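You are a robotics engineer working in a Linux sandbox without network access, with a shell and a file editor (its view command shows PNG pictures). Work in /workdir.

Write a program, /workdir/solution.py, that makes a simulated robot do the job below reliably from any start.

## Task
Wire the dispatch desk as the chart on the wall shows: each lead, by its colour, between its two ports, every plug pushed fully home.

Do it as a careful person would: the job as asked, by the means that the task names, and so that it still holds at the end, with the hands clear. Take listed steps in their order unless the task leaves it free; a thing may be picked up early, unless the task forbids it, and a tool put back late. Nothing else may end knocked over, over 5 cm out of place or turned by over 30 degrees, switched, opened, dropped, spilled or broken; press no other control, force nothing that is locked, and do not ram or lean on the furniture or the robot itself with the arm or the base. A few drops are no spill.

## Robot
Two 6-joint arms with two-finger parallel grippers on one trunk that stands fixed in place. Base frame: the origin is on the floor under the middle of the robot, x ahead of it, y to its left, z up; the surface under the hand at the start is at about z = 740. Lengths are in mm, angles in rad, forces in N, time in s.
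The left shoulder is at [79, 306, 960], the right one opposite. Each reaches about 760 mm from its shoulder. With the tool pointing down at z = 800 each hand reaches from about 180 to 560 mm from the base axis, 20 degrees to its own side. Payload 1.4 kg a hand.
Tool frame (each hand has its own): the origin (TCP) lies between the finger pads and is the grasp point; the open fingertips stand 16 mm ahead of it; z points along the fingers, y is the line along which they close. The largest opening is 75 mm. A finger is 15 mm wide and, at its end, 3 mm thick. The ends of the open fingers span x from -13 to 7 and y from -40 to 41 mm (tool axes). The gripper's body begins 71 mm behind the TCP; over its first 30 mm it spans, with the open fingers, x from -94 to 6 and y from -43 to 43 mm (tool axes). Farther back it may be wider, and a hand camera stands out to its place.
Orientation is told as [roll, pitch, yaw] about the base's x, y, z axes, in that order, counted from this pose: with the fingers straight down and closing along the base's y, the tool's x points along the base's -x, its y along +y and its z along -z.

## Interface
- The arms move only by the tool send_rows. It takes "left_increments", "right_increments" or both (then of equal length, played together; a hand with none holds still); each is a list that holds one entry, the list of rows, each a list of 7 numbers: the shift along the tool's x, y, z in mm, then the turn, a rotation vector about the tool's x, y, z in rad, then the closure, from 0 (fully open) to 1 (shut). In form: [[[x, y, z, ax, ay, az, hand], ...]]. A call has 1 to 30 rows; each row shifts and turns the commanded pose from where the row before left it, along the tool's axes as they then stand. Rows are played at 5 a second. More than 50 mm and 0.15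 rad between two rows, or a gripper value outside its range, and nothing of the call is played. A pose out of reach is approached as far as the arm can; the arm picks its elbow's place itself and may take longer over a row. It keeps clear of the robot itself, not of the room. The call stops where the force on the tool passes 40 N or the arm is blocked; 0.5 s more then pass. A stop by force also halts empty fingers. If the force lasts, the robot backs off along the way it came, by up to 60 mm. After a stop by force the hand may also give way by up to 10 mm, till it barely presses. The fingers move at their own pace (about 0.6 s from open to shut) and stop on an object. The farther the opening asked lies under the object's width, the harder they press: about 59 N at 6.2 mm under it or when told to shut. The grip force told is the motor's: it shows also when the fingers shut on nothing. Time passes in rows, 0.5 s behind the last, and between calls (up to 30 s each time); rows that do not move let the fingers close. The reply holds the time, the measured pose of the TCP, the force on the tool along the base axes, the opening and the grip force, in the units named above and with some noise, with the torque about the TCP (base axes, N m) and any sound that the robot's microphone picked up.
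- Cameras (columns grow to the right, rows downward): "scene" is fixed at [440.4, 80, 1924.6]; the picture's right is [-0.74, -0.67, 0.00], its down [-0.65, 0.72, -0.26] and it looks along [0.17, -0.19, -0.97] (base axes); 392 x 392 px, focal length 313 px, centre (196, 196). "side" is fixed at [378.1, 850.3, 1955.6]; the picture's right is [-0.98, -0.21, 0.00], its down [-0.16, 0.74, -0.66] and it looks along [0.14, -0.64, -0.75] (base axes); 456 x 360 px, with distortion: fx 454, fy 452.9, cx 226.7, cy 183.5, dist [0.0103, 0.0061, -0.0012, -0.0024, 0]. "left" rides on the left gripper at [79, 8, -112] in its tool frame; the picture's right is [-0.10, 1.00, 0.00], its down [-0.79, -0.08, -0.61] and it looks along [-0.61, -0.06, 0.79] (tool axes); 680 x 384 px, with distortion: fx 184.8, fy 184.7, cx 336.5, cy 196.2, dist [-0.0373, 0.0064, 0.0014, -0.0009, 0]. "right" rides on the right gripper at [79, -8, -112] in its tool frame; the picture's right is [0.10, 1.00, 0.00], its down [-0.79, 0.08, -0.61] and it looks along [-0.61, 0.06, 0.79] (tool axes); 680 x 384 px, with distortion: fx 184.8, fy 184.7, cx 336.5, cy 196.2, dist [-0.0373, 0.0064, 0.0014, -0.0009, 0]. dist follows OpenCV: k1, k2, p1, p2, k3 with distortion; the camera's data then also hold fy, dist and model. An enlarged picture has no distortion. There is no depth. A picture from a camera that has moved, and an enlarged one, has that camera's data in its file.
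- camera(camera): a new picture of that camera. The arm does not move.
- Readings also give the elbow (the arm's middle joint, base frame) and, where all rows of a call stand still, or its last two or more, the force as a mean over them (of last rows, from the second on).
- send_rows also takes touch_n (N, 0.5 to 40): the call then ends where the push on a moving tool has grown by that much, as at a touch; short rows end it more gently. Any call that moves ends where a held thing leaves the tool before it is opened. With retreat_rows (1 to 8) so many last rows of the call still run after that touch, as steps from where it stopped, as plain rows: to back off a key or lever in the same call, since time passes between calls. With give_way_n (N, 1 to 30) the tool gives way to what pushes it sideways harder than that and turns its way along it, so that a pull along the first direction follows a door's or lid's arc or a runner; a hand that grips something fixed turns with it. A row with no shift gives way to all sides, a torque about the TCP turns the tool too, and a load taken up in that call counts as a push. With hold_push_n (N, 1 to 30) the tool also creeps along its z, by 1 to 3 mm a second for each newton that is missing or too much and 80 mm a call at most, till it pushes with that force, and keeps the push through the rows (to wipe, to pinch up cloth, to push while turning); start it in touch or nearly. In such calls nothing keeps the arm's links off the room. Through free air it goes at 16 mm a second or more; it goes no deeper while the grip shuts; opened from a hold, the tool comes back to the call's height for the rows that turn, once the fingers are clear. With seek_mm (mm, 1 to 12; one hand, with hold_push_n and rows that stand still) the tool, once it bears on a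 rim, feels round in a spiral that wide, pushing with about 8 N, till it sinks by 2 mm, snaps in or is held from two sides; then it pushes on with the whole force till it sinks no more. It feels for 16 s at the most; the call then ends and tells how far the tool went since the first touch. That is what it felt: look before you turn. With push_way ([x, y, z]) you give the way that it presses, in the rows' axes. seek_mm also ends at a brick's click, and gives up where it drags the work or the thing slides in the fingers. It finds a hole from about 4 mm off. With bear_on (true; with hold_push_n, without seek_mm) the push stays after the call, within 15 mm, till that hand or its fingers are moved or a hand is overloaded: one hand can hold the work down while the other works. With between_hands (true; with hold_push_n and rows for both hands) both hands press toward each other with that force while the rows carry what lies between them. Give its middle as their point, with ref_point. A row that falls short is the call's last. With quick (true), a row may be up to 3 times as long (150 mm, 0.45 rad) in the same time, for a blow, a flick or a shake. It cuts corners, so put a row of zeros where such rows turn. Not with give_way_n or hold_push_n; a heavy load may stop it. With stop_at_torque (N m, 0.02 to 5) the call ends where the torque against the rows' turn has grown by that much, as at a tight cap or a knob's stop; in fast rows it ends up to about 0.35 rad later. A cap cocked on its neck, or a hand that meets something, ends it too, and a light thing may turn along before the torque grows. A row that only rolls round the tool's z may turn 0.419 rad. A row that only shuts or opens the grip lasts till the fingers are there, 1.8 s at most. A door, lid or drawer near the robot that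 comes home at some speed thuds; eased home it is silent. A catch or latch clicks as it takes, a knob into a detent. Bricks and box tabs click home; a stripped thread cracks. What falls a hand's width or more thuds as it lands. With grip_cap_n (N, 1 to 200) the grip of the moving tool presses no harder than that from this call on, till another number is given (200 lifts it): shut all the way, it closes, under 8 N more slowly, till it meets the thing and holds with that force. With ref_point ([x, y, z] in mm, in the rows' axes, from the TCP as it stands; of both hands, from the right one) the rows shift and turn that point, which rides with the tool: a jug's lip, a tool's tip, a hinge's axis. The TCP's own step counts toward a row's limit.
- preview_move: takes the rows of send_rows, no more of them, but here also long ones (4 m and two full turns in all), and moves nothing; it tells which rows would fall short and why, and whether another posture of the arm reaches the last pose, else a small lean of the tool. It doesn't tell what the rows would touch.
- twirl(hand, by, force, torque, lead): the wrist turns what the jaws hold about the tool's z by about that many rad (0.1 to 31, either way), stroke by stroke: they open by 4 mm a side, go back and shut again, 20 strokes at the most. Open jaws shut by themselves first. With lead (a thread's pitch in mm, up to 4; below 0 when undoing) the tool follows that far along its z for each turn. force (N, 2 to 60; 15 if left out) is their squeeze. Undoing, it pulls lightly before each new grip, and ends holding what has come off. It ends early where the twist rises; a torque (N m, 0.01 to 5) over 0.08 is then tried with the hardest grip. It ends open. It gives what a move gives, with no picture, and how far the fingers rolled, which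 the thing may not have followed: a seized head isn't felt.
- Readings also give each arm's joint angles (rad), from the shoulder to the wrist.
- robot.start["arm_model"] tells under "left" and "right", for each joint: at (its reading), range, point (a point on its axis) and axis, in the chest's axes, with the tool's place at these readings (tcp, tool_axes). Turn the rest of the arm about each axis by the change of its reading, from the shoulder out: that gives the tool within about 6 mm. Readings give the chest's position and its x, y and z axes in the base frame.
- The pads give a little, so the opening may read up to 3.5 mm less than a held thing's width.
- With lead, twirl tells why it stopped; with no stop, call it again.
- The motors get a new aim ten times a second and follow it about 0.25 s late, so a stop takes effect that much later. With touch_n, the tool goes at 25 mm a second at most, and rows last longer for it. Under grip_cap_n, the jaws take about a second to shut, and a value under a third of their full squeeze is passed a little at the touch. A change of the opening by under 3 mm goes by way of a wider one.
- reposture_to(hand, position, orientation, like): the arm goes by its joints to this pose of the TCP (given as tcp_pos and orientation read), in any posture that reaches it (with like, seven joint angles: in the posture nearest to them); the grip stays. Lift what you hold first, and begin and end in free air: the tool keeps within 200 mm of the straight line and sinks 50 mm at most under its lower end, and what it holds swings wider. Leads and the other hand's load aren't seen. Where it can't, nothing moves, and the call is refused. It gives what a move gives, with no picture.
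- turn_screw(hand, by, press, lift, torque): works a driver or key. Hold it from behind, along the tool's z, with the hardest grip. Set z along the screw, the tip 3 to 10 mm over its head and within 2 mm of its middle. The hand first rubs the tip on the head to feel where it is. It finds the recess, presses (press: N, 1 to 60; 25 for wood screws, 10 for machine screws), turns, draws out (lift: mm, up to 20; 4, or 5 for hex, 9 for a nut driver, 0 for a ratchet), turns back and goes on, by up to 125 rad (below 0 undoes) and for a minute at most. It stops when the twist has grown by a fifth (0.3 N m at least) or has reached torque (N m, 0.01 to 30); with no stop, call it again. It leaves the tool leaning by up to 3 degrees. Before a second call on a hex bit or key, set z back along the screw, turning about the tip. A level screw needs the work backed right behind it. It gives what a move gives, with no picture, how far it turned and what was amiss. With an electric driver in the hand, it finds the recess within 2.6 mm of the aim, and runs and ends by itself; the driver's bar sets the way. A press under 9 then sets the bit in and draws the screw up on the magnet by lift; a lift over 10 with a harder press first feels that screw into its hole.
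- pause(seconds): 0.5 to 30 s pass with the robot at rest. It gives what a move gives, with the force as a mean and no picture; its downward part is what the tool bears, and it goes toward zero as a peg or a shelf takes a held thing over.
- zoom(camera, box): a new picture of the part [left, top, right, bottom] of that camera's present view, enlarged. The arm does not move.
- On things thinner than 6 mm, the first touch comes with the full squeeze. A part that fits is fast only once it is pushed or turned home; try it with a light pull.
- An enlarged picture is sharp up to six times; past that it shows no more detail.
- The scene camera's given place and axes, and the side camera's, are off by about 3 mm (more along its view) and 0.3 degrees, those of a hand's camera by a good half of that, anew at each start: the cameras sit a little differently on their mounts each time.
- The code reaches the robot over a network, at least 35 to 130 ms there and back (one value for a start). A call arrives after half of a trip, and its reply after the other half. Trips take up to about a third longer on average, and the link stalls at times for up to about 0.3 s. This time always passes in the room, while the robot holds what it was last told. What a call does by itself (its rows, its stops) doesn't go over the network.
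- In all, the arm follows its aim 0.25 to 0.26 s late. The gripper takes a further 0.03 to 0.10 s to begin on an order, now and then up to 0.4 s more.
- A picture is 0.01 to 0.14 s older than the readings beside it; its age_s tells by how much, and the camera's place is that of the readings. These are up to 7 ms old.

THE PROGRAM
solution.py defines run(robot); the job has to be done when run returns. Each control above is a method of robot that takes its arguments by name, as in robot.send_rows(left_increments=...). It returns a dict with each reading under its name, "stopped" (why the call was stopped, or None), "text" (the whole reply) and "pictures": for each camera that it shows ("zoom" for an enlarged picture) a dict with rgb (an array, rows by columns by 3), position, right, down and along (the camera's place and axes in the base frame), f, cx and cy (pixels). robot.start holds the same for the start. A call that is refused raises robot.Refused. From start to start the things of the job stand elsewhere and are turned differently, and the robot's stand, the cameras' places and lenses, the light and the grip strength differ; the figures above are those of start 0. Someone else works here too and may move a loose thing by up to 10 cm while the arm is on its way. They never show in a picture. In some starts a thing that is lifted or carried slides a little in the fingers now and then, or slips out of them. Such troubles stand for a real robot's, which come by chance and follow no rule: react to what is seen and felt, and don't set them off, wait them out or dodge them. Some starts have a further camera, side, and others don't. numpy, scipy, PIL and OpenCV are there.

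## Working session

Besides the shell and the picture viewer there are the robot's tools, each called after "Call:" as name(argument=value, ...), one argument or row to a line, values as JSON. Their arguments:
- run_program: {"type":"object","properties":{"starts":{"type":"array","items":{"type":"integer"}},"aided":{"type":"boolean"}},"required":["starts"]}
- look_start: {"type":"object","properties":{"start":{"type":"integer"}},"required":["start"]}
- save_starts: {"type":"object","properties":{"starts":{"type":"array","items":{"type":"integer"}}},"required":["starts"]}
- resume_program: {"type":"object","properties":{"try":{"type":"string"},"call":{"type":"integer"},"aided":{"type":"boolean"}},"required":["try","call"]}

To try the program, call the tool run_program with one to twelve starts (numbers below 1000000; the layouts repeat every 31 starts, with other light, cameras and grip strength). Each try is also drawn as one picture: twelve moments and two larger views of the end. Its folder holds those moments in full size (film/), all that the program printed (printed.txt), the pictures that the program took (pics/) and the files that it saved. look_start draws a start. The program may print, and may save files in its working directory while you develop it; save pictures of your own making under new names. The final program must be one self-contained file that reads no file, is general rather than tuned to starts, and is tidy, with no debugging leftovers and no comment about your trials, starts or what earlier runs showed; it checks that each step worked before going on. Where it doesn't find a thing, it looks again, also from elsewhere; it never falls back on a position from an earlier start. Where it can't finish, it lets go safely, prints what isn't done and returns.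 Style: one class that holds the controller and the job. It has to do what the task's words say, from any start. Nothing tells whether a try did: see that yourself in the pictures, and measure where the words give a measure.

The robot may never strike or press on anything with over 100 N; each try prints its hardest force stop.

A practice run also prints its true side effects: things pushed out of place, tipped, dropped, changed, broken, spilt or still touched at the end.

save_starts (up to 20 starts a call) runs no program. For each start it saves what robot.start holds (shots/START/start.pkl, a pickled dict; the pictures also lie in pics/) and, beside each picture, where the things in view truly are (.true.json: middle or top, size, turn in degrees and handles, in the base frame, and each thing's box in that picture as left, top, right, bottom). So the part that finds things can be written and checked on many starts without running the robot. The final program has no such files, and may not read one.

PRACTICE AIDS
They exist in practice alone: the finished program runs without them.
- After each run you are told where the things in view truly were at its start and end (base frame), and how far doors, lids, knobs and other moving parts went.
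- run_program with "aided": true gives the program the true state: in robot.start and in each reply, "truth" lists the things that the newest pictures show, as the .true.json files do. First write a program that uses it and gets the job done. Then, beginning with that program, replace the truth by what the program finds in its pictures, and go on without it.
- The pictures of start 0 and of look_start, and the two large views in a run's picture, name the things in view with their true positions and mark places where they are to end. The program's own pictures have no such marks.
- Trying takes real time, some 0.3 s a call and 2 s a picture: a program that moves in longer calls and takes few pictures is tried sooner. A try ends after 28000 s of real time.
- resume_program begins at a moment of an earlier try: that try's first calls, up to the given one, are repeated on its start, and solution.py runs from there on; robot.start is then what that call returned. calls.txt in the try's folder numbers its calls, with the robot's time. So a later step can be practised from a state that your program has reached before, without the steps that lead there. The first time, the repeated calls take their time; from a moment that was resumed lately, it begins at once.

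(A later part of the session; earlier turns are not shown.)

View /workdir/view/a.png

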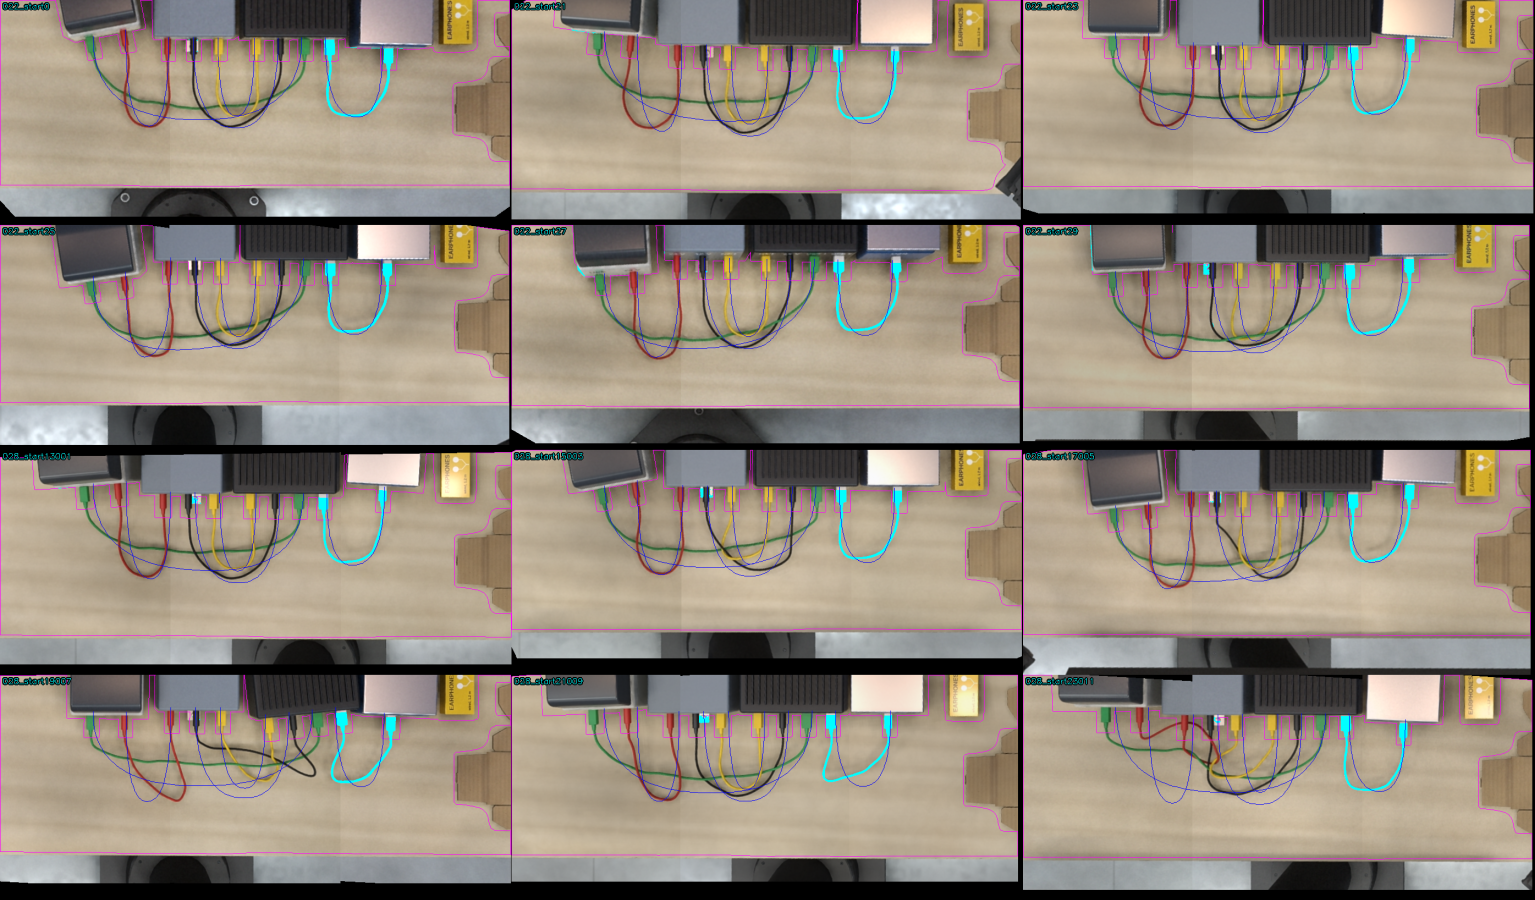

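```bash
cd /workdir && wc -l src/*.py
```

```text
   132 src/a_geom.py
   209 src/b_faces.py
   119 src/c_arm.py
   397 src/d_plugs.py
   391 src/m_core.py
   975 src/n_job.py
  2223 total
```

```bash
cd /workdir && cat src/n_job.py | head -520
```

```text
    # ---- finding the devices

    def look_at_front(self, hand, names, slant):
        """Measures the first of these fronts that the hand gets near, which also teaches the filter about the arm."""
        rise = 70 if any(port.filled for port in self.ports) else 25
        for name, yaw in product(names, (slant, slant / 2)):
            front = apply(self.device(name), (0, 0, DEVICES[name].level))
            tool = leaning(front + about("z", yaw) @ (-115, 0, rise), yaw, 48)
            if self.room(hand, tool) > 0.08 and clearance(hand_points(hand.arm, tool, 75), self.obstacles()) > 20:
                self.travel(hand, tool)
                picture = self.close_view(hand, front, 320)
                if name not in self.track(hand, picture):
                    self.discover(hand, picture, [name])
                return

    def find_devices(self):
        """Both hands scan the row of devices, and then look at it closely from three sides."""
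        self.doubt, unseen = self.first_doubt.copy(), set(DEVICES)
        for across, hand in product((170, 300, 20, 430), self.hands):
            if unseen or across == 170:
                self.park()
                hand.opening, hand.fingers_seen = 75.0, False
                self.travel(hand, leaning((350, across * hand.side, DESK + 165), 0, 38))
                unseen -= self.discover(hand, self.close_view(hand, apply(self.tool(hand), (-45, 0, 190)), 600), DEVICES)
        for hand in sorted(self.hands, key=lambda each: each.parked):
            row = sorted(self.known, key=lambda name: -hand.side * self.device(name)[1, 3])
            for names, slant in ((row[1:] + row, 45), (row, -45), (row[::-1], -50)):
                self.look_at_front(hand, names, slant * hand.side)
            self.park()
        self.calibrated, self.registered, self.failures = True, False, 0

    # ---- mapping the desk

    def shadows(self, camera, points, boxes):
        """The part of a grid of desk points that some boxes hide from a camera."""
        hidden = np.zeros(points.shape[:2], np.uint8)
        for frame, low, high in boxes:
            spots = cast(camera, apply(frame, corners(*zip(low, high)))) - points[0, 0]
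            cv2.fillConvexPoly(hidden, cv2.convexHull(np.int32(spots[:, 1::-1].round())), 1)
        return hidden > 0

    def survey(self):
        """Maps the desk before the devices from above."""
        self.park()
        fronts = np.array([self.device(name)[:2, 3] for name in self.known])
        points = desk_points(np.round(fronts.min(0) - (310, 230)), np.round(fronts.max(0) + (60, 200)))
        scene = self.robot.start["pictures"]["scene"]
        pixels, tiles = project(scene, apply(inverse(camera_pose(scene)), points)), []
        for own in np.array_split(np.arange(points.shape[1]), 3):
            wide = slice(max(own[0] - 35, 0), own[-1] + 35)
            first, last = pixels[:, wide].min((0, 1)), pixels[:, wide].max((0, 1))
            picture = self.enlarged("scene", (first + last) / 2, len(scene["rgb"]) / (last - first).max())
            tiles.append(Record(picture=picture, own=own, wide=wide))
        self.desk = Record(points=points, tiles=tiles)
        self.draw_map()
        if not self.registered:
            self.register()
            self.draw_map()

    def draw_map(self):
        """Marks the bare desk, its front edge, the part that is free of things, the leads and the wired loops."""
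        desk, top = self.desk, np.zeros(self.desk.points.shape, np.float32)
        for tile in desk.tiles:
            desk.camera = tile.camera = shifted(camera_pose(tile.picture), (*self.state[self.scene], 0))
            view = self.view("scene", tile.picture, tile.camera, "black")
            top[:, tile.own] = seen_at(view, view.balanced, desk.points[:, tile.own])
        hidden = self.shadows(desk.camera, desk.points, map(self.box, self.known))
        desk.tints = np.log(blur(top, 1.0) / DESK_COLOUR + 0.01)
        desk.bare = (np.ptp(desk.tints, axis=2) < 0.1) & (np.abs(desk.tints[..., 1] + 0.3) < 0.5)
        desk.edge = desk.points[np.argmax(desk.bare.mean(1) > 0.6), 0, 0]
        desk.front = np.median([self.device(name)[0, 3] for name in self.known])
        desk.things = ndimage.maximum_filter(ndimage.uniform_filter(np.float32(desk.bare | hidden), 41) < 0.07, 45)
        desk.shown = ~ndimage.maximum_filter(hidden, 7) & ~desk.things & (desk.points[..., 0] >= desk.edge) & top.any(2)
        desk.free = desk.shown & ~ndimage.maximum_filter(self.shadows(desk.camera, desk.points, self.obstacles()), 7)
        desk.leads = {colour: np.float32(likeness(top, colour) * desk.shown) for colour in CHART}
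        desk.plugs = {colour: ndimage.maximum_filter(blur(lead, 3.5) > 0.68, 7) & (lead > 0.5)
                      for colour, lead in desk.leads.items()}
        wired = sum(lead * (not self.open_ports(colour)) for colour, lead in desk.leads.items())
        desk.in_loop = np.maximum.accumulate(blur(wired, 1.5) > 0.5)
        desk.traces = self.trace_leads()

    def register(self):
        """Ties the view from above to the hands' view, by the devices' fronts and the power box's sides."""
        def residual(state):
            moved = state - self.state
            return np.array([(moved[self.devices[name][:2]] - moved[self.scene]) @ normal - offset
                             for name, normal, offset in edges]) / 3

        desk, edges = self.desk, []
        sides = [(name, self.device(name), 45, ~desk.bare, (inverse(self.device(name)) @ desk.camera)[0, 3] > 0)
                 for name in sorted(self.known)]
        if "power" in self.known:
            box, (_, width, height) = self.device("power"), DEVICES["power"].size
            lid = np.median(self.on_map(desk.tints, cast(desk.camera, apply(box, corners(35, range(-40, 41), height)))), 0)
            sides += [("power", box @ flat(35, way * (width / 2 - 4), -90 * way, 0), 10,
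                       np.abs(desk.tints - lid).max(2) < 0.14, True) for way in (1, -1)]
        for name, frame, span, cover, at_top in sides:
            spots = apply(frame, corners(range(-45, 45), np.linspace(-span, span, 15), DEVICES[name].size[2] * at_top))
            profile = self.on_map(cover, cast(desk.camera, spots)).reshape(15, -1).mean(0)
            steps = np.convolve(profile, np.repeat([0.1, -0.1], 10), "valid")
            if steps.max() > 0.6:
                edges.append((name, frame[:2, 0], steps.argmax() - 35.5))
        if edges:
            self.state, self.doubt, _ = self.revised([self.scene, *self.devices.values()], residual)
        self.registered = True

    def on_map(self, image, points):
        spots = np.atleast_2d(points)[None, :, :2] - self.desk.points[0, 0, :2]
        return sample(np.float32(image), spots[..., ::-1])[0]

    def distance_map(self, colour):
        """How far each place on the desk is from all but the lead of this colour."""
        others = sum(lead for name, lead in self.desk.leads.items() if name != colour)
        return ndimage.distance_transform_edt(self.desk.free & (blur(others, 1.0) < 0.4))

    def trace_leads(self):
        """Each lead's course over the desk, and the places where it runs under others, with their colours."""
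        desk, traces = self.desk, {}
        inland = np.minimum(ndimage.distance_transform_edt(desk.shown), 40) - 5
        pieces = {colour: lead_pieces(lead * (inland > 0), np.minimum(sum(desk.leads.values()) - lead, 1))
                  for colour, lead in desk.leads.items()}
        gaps = {colour: ndimage.distance_transform_edt(labels == 0) for colour, labels in pieces.items() if labels.any()}
        for colour in gaps:
            pixels, hidden = follow_lead(pieces[colour], np.min(list(gaps.values()), 0) < 6, inland)
            traces[colour] = Record(course=desk.points[tuple(pixels.T)], under=[])
            for step in hidden:
                line = np.linspace(*traces[colour].course[step:step + 2], 21)[2:-2]
                gap, other = min((np.mean(self.on_map(gaps[name], line)) + 99 * (name == colour), name) for name in gaps)
                if gap < 3:
                    traces[colour].under.append((line.mean(0), other))
        return traces

    def unseated(self, colour, camera, plugs):
        """Leaves out those of the plugs seen by a camera that are in a port."""
        seats = cast(camera, np.reshape([middle_of(self.port_pose(port)) for port in self.ports
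                                         if port.filled and port.colour == colour], (-1, 3)))
        return [plug for plug in plugs if abs(heading(plug.pose)) > 40
                or (np.linalg.norm(seats - middle_of(plug.pose), axis=1) > 22).all()]

    def search_from_above(self, colour):
        """The loose plugs of a colour in the last survey's pictures."""
        plugs = []
        for tile, kind in product(self.desk.tiles, {port.kind for port in self.open_ports(colour)}):
            plugs += find_lying(self.view("scene", tile.picture, tile.camera, colour), kind,
                                self.desk.points[:, tile.wide], self.desk.free[:, tile.wide])
        return self.unseated(colour, self.desk.camera, plugs)

    def search_by_hand(self, colour):
        """Looks over the desk with the hand cameras, for plugs that are hidden from above."""
        points, plugs = self.desk.points, []
        for hand in self.hands:
            hand.opening = 75.0
            for y in np.linspace(*points[0, [0, -1], 1], 9)[1::2]:
                if y * hand.side >= 0:
                    self.travel(hand, leaning((self.desk.front - 110, y, DESK + 190), 0, 8))
                    picture = self.close_view(hand, (self.desk.front - 120, y, DESK), 520)
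                    self.track(hand, picture)
                    view = self.view(hand.name, picture, self.camera(hand), colour)
                    hidden = self.shadows(view.camera, points, self.obstacles())
                    allowed = (points[..., 0] > self.desk.edge - 10) & ~(hidden | self.desk.things)
                    for kind in {port.kind for port in self.open_ports(colour)}:
                        plugs += self.unseated(colour, view.camera, find_lying(view, kind, points, allowed))
            self.park()
        return plugs

    # ---- planning

    def open_ports(self, colour):
        return [port for port in self.ports
                if port.colour == colour and not port.filled and port.device in self.known]

    def partner(self, port):
        return next(other for other in self.ports if other.colour == port.colour and other is not port)

    def sockets(self, colour):
        return np.array([self.port_pose(port)[:3, 3] for port in self.ports if port.colour == colour])

    def too_far_aside(self, colour, places):
        """Whether a lead that is held down at these places would not reach both of its ports."""
        return np.abs(places[..., 1:2] - self.sockets(colour)[:, 1]).sum(-1) > CABLES[colour] - 60

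    def loop(self, colour):
        """About where a lead will lie once it is plugged in."""
        (first, second), run = self.sockets(colour)[:, :2], np.linspace(-1, 1, 81)[:, None]
        depth = TAIL + 0.43 * np.sqrt(max(CABLES[colour] ** 2 - np.sum((first - second) ** 2), 0))
        return (first + second + (first - second) * np.sin(run * np.pi / 2)) / 2 - (1 - np.abs(run) ** 2.3) * (depth, 0)

    def harm(self, colour, other):
        """How much wiring a lead hinders a loose one: by lifting it, dragging over it or looping over it."""
        if not {colour, other} <= self.desk.traces.keys():
            return 0.0
        own, course, loop = self.desk.traces[colour], self.desk.traces[other].course, self.loop(colour)
        plugs = course[cdist(course, course[[0, -1]]).min(1) < BODY]
        snared = [cv2.pointPolygonTest(np.float32(loop), tuple(place[:2]), True)
                  for place in course[self.too_far_aside(other, course)]]
        return (2.5 * any(name == other for _, name in own.under) + ramp(cdist(plugs[:, :2], loop).min(), 35, 10)
                + ramp(max(snared, default=-99), -20, 10) + 0.5 * ramp(np.mean(course[:, 0]) - np.mean(own.course[:, 0]), -20, 20))

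    def next_lead(self):
        """A lead that is begun comes first, else the first in the order that does the least harm."""
        def cost(order):
            ports = self.open_ports(order[0])
            begun = len(ports) == 1 or any(port.plug_seen is not None for port in ports)
            return (sum(harms[pair] for pair in combinations(order, 2)) - 5 * begun
                    + 0.6 * max(0, self.setbacks[order[0]] - 2))

        loose = [colour for colour in CHART if self.open_ports(colour) and self.setbacks[colour] < 30]
        harms = {pair: self.harm(*pair) for pair in permutations(loose, 2)}
        return min(permutations(loose), key=cost)[0] if loose else None

    def assign(self, colour, plugs):
        """Pairs a lead's open ports with the plugs that are to go into them."""
        def misfit(port, plug):
            place = middle_of(plug.pose)
            cost = 300 * (1 - plug.merit) + 0.00015 * min(abs(place[1] - self.port_pose(port)[1, 3]), 600) ** 2
            if port.plug_seen is not None:
                cost += 0.4 * min(np.linalg.norm(place - port.plug_seen) - 120, 0)
            return cost + 300 * (1 - plug.merit) * sum(same_plug(plug.pose, old.plug) for old in self.tried if old.phantom)

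        options = [[(port, plug) for plug in plugs if plug.kind == port.kind] for port in self.open_ports(colour)]
        choices = [[pair] for pairs in options for pair in pairs]
        if len(options) == 2:
            choices += [[one, other] for one, other in product(*options)
                        if not same_plug(one[1].pose, other[1].pose)]
        return min([[]] + choices, key=lambda choice: sum(misfit(*pair) - 230 for pair in choice))

    def can_plug(self, hand, port, tool_on_plug, margin):
        """Whether a hand that holds a plug like this reaches the port and stays clear of the devices."""
        home = self.port_pose(port) @ tool_on_plug
        before = self.port_pose(port) @ pose(None, (-60, 0, 25)) @ tool_on_plug
        shape = apply(home, hand_shape(16))
        return (self.room(hand, home) > 0.1 + margin / 200 and self.room(hand, before) > 0.03 + margin / 200
                and min(clearance(shape, [self.box(port.device)]), clearance(shape, self.obstacles()) + 7) > margin
                and shape[:, 2].min() > DESK + 10)

    def can_grasp(self, hand, tool):
        """The joint room of a grasp, and how near the hand comes to things on its way down."""
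        room = self.room(hand, tool)
        if room >= 0.06:
            room = min(room, self.room(hand, shifted(tool, UP * HOVER)))
        if room < 0.06:
            return room, -99.0
        shape = hand_points(hand.arm, tool, 28)
        return room, clearance(np.vstack([shape + UP * rise for rise in range(0, 80, 10)]), self.obstacles())

    def clutter(self, colour, kind, plug, at):
        """How much else lies where the fingers would grip a plug; a cable close along it counts 1, a plug more."""
< truncated lines 249-274 >
...ed(port.colour, plug.kind, level):
            return None
        clutter = {at: self.clutter(port.colour, plug.kind, level, at) for at in (GRIP_AT, 23, 14, 7)}
        tried = [old for old in self.tried if old.port.colour == port.colour and same_plug(level, old.plug)]
        options = []
        for hand, lean, yaw, at, tilt in product(self.hands, (LEAN, LEAN + 6, 20, 0, -20), (0, 180), clutter,
                                                 (0, 14, -14)):
            on_plug = grasp_on(PLUGS[plug.kind].height, yaw, lean, at)
            tool = level @ pose(about("x", tilt)) @ on_plug
            room, space = self.can_grasp(hand, tool)
            if space < 0:
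                continue
            crowded = clutter[at] >= 0.25
            direct = (lean >= LEAN and yaw == 0 and at >= GRIP_AT and not (crowded and plug.kind == "barrel")
                      and self.can_plug(hand, port, on_plug, 7.0))
            way = (hand.name, lean, yaw, at, tilt)
            cost = (abs(at - GRIP_AT) * 4 + lean - LEAN + 150 * clutter[at] + 6 * abs(tilt) if direct else
                    110 + abs(at - 14) + abs(lean - 10) / 2 + yaw / 3 + 60 * clutter[at] + 3 * abs(tilt))
            cost += 300 * max(0, 0.18 - room) + 10 * max(0, 14 - space)
            cost += sum(40 * old.phantom + 12 * sum(new == used for new, used in zip(way, old.way)) for old in tried)
            options.append(Record(hand=hand, port=port, way=way, plug=level, tool=tool, cost=cost, direct=direct,
                                  gap=6.0 if clutter[at] > 0.03 else 10.0, crowded=crowded, phantom=False))
        options.sort(key=lambda grasp: grasp.cost)
        if not options or options[0].direct:
            return next(iter(options), None)
        return min({grasp.hand.name: grasp for grasp in options[::-1] if not grasp.direct}.values(),
                   key=lambda grasp: grasp.cost + 0.5 * self.resting_place(
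                       grasp.hand, port, level, inverse(level) @ grasp.tool, False)[0])

    def next_grasp(self, pairs):
        """Chooses among a lead's plugs; the end that pulls the other after it is the better."""
        grasps = [grasp for grasp in (self.best_grasp(*pair) for pair in pairs) if grasp and grasp.cost < 400]
        return min(grasps, default=None, key=lambda grasp: grasp.cost - sum(
            np.linalg.norm(middle_of(plug.pose) - self.port_pose(grasp.port)[:3, 3])
            for port, plug in pairs if port is not grasp.port))

    def resting_place(self, hand, port, here, on_plug, on_side):
        """Where to lay a plug taken from here so that a hand can take it for plugging, as (cost, pose).

        Its cable may turn it back some way. One that is held on its side is set on an edge, to fall flat.
        """
        wanted = grasp_on(PLUGS[port.kind].height, 0, LEAN, GRIP_AT)
        takers = [taker for taker in self.hands if self.room(taker, self.port_pose(port) @ wanted) > 0.12]
        before = apply(self.port_pose(port), (-130, 0, 0))[:2]
        anchor = apply(self.port_pose(self.partner(port)), (-TAIL - 30, 0, 0))[:2]
        spots = corners(np.arange(self.desk.edge + 90, self.desk.front - 75, 11),
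                        self.desk.points[0, 80:-80:17, 1], 0)[:, :2]
        moves = spots - middle_of(here)[:2]
        berth = 32 + 0.5 * np.maximum(0, spots[:, 0] - self.desk.front + 150)
        costs = (0.4 * np.linalg.norm(moves, axis=1) + 0.4 * np.maximum(0, -moves @ here[:2, 0])
                 + 0.35 * np.linalg.norm(spots - before, axis=1) + 30 * self.on_map(self.desk.in_loop, spots)
                 + 4 * np.maximum(0, berth - self.on_map(self.distance_map(port.colour), spots)))
        if self.partner(port).filled:
            slack = max(np.linalg.norm(place - anchor) for place in (middle_of(here)[:2], before))
            costs += 8 * np.maximum(0, np.linalg.norm(spots - anchor, axis=1) - max(slack - 30, 150))
        best = 999, here
        for index, yaw, roll in product(np.argsort(costs)[:240:3], range(-120, 121, 20), (52, -52) if on_side else (0,)):
            level = lying(port.kind, spots[index], yaw)
            untwists = roll * (level[:2, 1] @ (anchor - spots[index])) * (-1) ** (port.rolls // 2) <= 0
            cost = costs[index] + 0.5 * abs(wrap(yaw - heading(here))) + 0.1 * abs(yaw) + 150 * (not untwists)
            if cost > best[0]:
                continue
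            trailing = np.degrees(np.arctan2(*(spots[index] - apply(here, (-125, 0, 0))[:2])[::-1]))
            sprung = lying(port.kind, spots[index], yaw + np.clip(0.7 * wrap(trailing - yaw), -27, 27))
            for plug in (level, sprung):
                cost += 200 * max(0, 0.4 - max([self.room(taker, plug @ wanted) for taker in takers], default=0))
            if cost > best[0]:
                continue
            spot = lying(port.kind, spots[index], yaw, 0, 90 + roll) @ pose(about("x", -90)) if roll else level
            room, space = self.can_grasp(hand, spot @ on_plug)
            cost += (200 * max(0, 0.15 - room) + 150 * self.clutter(port.colour, port.kind, level, GRIP_AT)
                     + 13 * max(0, 18 - clearance(apply(level @ wanted, hand_shape(28)), self.obstacles())))
            if space >= 14 and cost < best[0]:
                best = cost, spot
        return best

    # ---- taking a plug and laying it down

    def look_at_lying(self, hand, colour, kinds, guess):
        """The plug that a hand sees near a guess; one that points the other way has to fit clearly better."""
        view = self.view(hand.name, self.close_view(hand, middle_of(guess), 150), self.camera(hand), colour)
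        best = None
        for yaws, handicap in ((range(-24, 25, 6), 0.0), ((170, 180, 190), 0.12)):
            fits = [fit_lying(view, kind, [lying(kind, middle_of(guess), heading(guess) + yaw) for yaw in yaws],
                              grid((26, 1.3), (26, 1.3), (0, 1))) for kind in kinds]
            if max(fit.merit for fit in fits) < 0.96:
                fits = [fit_tilted(view, fit) for fit in fits]
            fit = max(fits, key=lambda each: each.merit)
            if not best or fit.merit > best.merit + handicap:
                best = fit
            if best.merit > 0.85:
                break
        return best

    def line_up(self, grasp, kinds):
        """Looks at a plug from just above its grasp, twice if it lies off; returns it and how to grip it."""
        hand, colour, tool, guess = grasp.hand, grasp.port.colour, grasp.tool, grasp.plug
        hand.opening = 40.0
        for lowest in (OVER_WIRING, 0.0):
            self.travel(hand, shifted(tool, UP * HOVER), lowest)
            if not hand.fingers_seen:
                self.look_at_fingers(hand)
            plug = self.look_at_lying(hand, colour, kinds, guess)
            (direction, pitch, roll), (_, lean, yaw, at, tilt) = attitude(plug.pose), grasp.way
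            if plug.merit < 0.6 or abs(wrap(direction - heading(guess))) > 90:
                grasp.phantom = True
                raise RuntimeError(f"the {colour} plug does not lie as it was seen")
            plug.across, plug.height = PLUGS[plug.kind].width, PLUGS[plug.kind].height
            if abs(roll) > 55:
                plug.across, plug.height, roll = plug.height, plug.across, roll - np.sign(roll) * 90
            if abs(roll) > 14:
                tilt = np.clip(roll - np.sign(roll) * 10, -30, 30)
            on_plug = grasp_on(plug.height - 2 * HIGH_GRIP * grasp.crowded, yaw, lean, at)
            tool, guess = turned(middle_of(plug.pose), direction, np.clip(pitch - 5, 0, 15), tilt) @ on_plug, plug.pose
            if self.room(hand, tool) < 0.01:
                raise RuntimeError(f"the {colour} plug lies out of the wrist's reach")
            if np.linalg.norm(twist_between(self.tool(hand), shifted(tool, UP * HOVER)) / spread(14, 12)) < 1:
                break
        return plug, on_plug, tool, plug.across + grasp.gap + abs(roll - tilt) / 6

    def descend(self, hand, tool, lowest=-14.0):
        """Lowers the tool through a pose until it bears lightly on something; returns how far above it ends."""
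        rise = self.tool(hand)[2, 3] - tool[2, 3]
        for _ in range(16):
            self.steer(hand, shifted(tool, UP * max(min(rise - 3.5, 0.55 * rise), lowest)), max(3.0, rise / 5))
            before, rise = rise, self.tool(hand)[2, 3] - tool[2, 3]
            bearing = self.readings[f"{hand.name}_wrist_force"][2]
            if bearing > (2.8 if before - rise < 1.7 else 5.0):
                self.command(hand, self.read_angles(hand) + self.tension(hand) * 2 / bearing)
                break
            if rise < lowest + 0.9:
                break
        return rise

    def reach_down(self, hand, tool, opening, level=DESK):
        """Sets the fingertips on what lies at this level, the tool having this pose as seen from above."""
        hand.opening = opening
        tool = shifted(tool, UP * (level - apply(tool, hand_shape(round(opening)))[:, 2].min()))
        rise = self.descend(hand, tool)
        if rise > 8.5:
            raise RuntimeError("something lies under the fingers")
        return shifted(tool, UP * rise)

    def close_on(self, hand, expected):
        """Grips a plug; where more is caught, the fingers slide down close along it and grip again."""
        width = self.grip(hand, 0.0)
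        if width > expected - 0.4:
            self.grip(hand, width + 7)
            tool = self.tool(hand)
            self.command(hand, self.angles_for(hand, shifted(tool, UP * 8)))
            self.grip(hand, expected + 2.5)
            self.command(hand, self.angles_for(hand, shifted(tool, -UP * 3)), 4.0)
            width = self.grip(hand, 0.0)
        return width + PAD_GIVE

    def take(self, grasp):
        """Grips a plug and lifts it; returns the port that this plug turns out to be for.

        Where it lies crowded, the fingers feel for its top and grip it above the cables beside it.
        """
        hand, colour = grasp.hand, grasp.port.colour
        ports = {port.kind: port for port in self.open_ports(colour) + [grasp.port]}
        plug, on_plug, tool, opening = self.line_up(grasp, ports)
        if grasp.crowded:
            on_top = self.reach_down(hand, tool, 2.0, DESK + plug.height)
            self.command(hand, self.angles_for(hand, shifted(on_top, UP * 8)))
            self.grip(hand, opening)
            self.descend(hand, shifted(on_top, UP * (HIGH_GRIP - plug.height)), 0.0)
        else:
            self.reach_down(hand, tool, opening)
        width = self.close_on(hand, plug.across)
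        if not 8.5 < width < 21:
            raise RuntimeError(f"the fingers did not close on the {colour} plug")
        misfit, kind, on_side = min((abs(size - width) + 0.5 * (kind != plug.kind), kind, on_side) for kind in ports
                                    for on_side, size in enumerate((PLUGS[kind].width, PLUGS[kind].height)))
        if misfit > 1.4:
            kind, on_side = plug.kind, plug.across < plug.height
        gripped = self.tool(hand) @ inverse(on_plug)
        gripped[2, 3] += np.clip((middle_of(plug.pose) - middle_of(gripped))[2] / 2, -2, 1)
        hand.plug = Record(colour=colour, kind=kind, on_side=on_side, taken_from=gripped, views={},
                           square=misfit <= 1.4 and not (grasp.crowded and kind == "barrel"),
                           in_camera=inverse(self.camera(hand)) @ gripped)
        self.command(hand, self.angles_for(hand, shifted(self.tool(hand), UP * HOVER)), 12.0)
        self.check_hold(hand)
        return ports[kind]

    def measure_hold(self, hand, where, least, picture=None):
        """Fits the plug between the fingers, anew if it has slid, and keeps a fit that scores well enough."""
        plug = hand.plug
        picture = picture or self.close_view(hand, middle_of(self.camera(hand) @ plug.in_camera), 75)
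        view = plug.views[where] = self.view(hand.name, picture, pose(), plug.colour)
        for _ in range(3):
            prior = plug.in_camera
            fit = fit_held(view, [other for other in plug.views.values() if other is not view], plug.kind, prior)
            if fit.score > least:
                plug.in_camera = fit.pose
            if np.linalg.norm(twist_between(prior, plug.in_camera)[3:]) < 0.07:
                break
        return fit.score

    def let_go(self, hand):
        """Opens the fingers a little and draws them back."""
        hand.plug = None
        self.grip(hand, np.clip(self.readings[f"{hand.name}_opening"] + 12, 20.0, 40.0))
        drawn = self.tool(hand) @ pose(None, (0, 0, -24))
        back, up = (self.angles_for(hand, tool) for tool in (drawn, shifted(drawn, UP * 22)))
        self.play(hand, self.ramp_to(hand, joint_angles(hand.arm, hand.aim), back, 9.0)
                  + self.ramp_to(hand, back, up, 12.0))

    def lay_down(self, hand, port):
        """Lays the held plug in a good place, or as far on the way there as it gets."""
        on_plug = inverse(self.held(hand))
        spot = self.resting_place(hand, port, hand.plug.taken_from, on_plug, hand.plug.on_side)[1]
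        tool = spot @ on_plug
        port.rolls += hand.plug.on_side
        port.plug_seen = middle_of(spot)
        try:
            self.travel(hand, shifted(tool, UP * 20), 80.0)
        except RuntimeError:
            tool = shifted(self.tool(hand), UP * (tool - self.tool(hand))[2, 3])
            raise
        finally:
            if hand.plug:
                self.descend(hand, tool)
                self.let_go(hand)

    def overhang(self, colour):
        """Where a lead's cable runs over the desk's front edge, if it does."""
        spots = find_cable(self.desk.leads[colour], self.desk.points)[0]
        inward = spots[:, 0] - self.desk.edge
        for spot in spots[inward < 11]:
            if (np.linalg.norm(spots[inward > 22] - spot, axis=1) < 45).any():
                return spot
        return None

    def cable_grasp(self, colour, end):
        """A hand, a pose of its tool and a place for gripping a lead's cable near its loose end."""
        spots, directions = find_cable(self.desk.leads[colour], self.desk.points)
        costs = (np.abs(np.linalg.norm(spots - end, axis=1) - 45 - 12 * (self.setbacks[colour] % 3))
                 + 8 * np.maximum(0, 16 - self.on_map(self.distance_map(colour), spots))
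                 + 70 * self.on_map(self.desk.in_loop, spots))
        seats = [self.port_pose(port)[:3, 3] for port in self.ports if port.filled and port.colour == colour]
        for index in np.argsort(costs)[::6]:
            if all(np.linalg.norm(spots[index] - seat) > 120 for seat in seats):
                for lean, hand, yaw in product((0, 20, -20), self.hands, (0, 180)):
                    tool = flat(*spots[index, :2], directions[index] + yaw) @ grasp_on(0, 0, lean, 0)
                    room, space = self.can_grasp(hand, tool)
```

```bash
cd /workdir && sed -n 245,278p src/n_job.py
```

```text
        return room, clearance(np.vstack([shape + UP * rise for rise in range(0, 80, 10)]), self.obstacles())

    def clutter(self, colour, kind, plug, at):
        """How much else lies where the fingers would grip a plug; a cable close along it counts 1, a plug more."""
        half = PLUGS[kind].width / 2
        spots = corners(np.arange(-8, 9) - at, np.arange(-half - 9, half + 9.1), 0)
        beside, spots = np.abs(spots[:, 1]) - half, apply(plug, spots)
        cables = sum(self.on_map(lead, spots) * (name != colour or np.sign(beside - 4))
                     for name, lead in self.desk.leads.items())
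        plugs = sum(self.on_map(thick, spots) for name, thick in self.desk.plugs.items() if name != colour)
        weights = ramp(beside, 9, 4) * (beside > -2) / 65
        return min(2.0, ramp(cables, 0.3, 0.8) @ weights) + 8 * plugs @ weights

    def covered(self, colour, kind, plug):
        """Whether another lead runs over a plug, where it would be caught between the fingers."""
        beside = np.outer((-1, 1), np.arange(3, 9) + PLUGS[kind].width / 2).ravel()
        zones = [apply(plug, corners(range(-32, -2), across, 0)) for across in ((-3, 0, 3), beside)]
        return any(all((self.on_map(lead, zone) > 0.45).sum() >= least for zone, least in zip(zones, (4, 14)))
                   for name, lead in self.desk.leads.items() if name != colour)

    def meets_wiring(self, colour):
        """Whether a lead touches another one that is plugged in."""
        wired = np.any([self.desk.leads[port.colour] > 0.5 for port in self.ports
                        if port.filled and port.colour != colour], axis=0)
        return (ndimage.maximum_filter(self.desk.leads[colour] > 0.5, 15) & wired).sum() > 20

    def best_grasp(self, port, plug):
        """The best way to take a plug: fit for plugging if that can be had, else for laying it aside."""
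        level = lying(plug.kind, middle_of(plug.pose), heading(plug.pose))
        if self.tugged != port.colour and self.covered(port.colour, plug.kind, level):
            return None
        clutter = {at: self.clutter(port.colour, plug.kind, level, at) for at in (GRIP_AT, 23, 14, 7)}
        tried = [old for old in self.tried if old.port.colour == port.colour and same_plug(level, old.plug)]
        options = []
```

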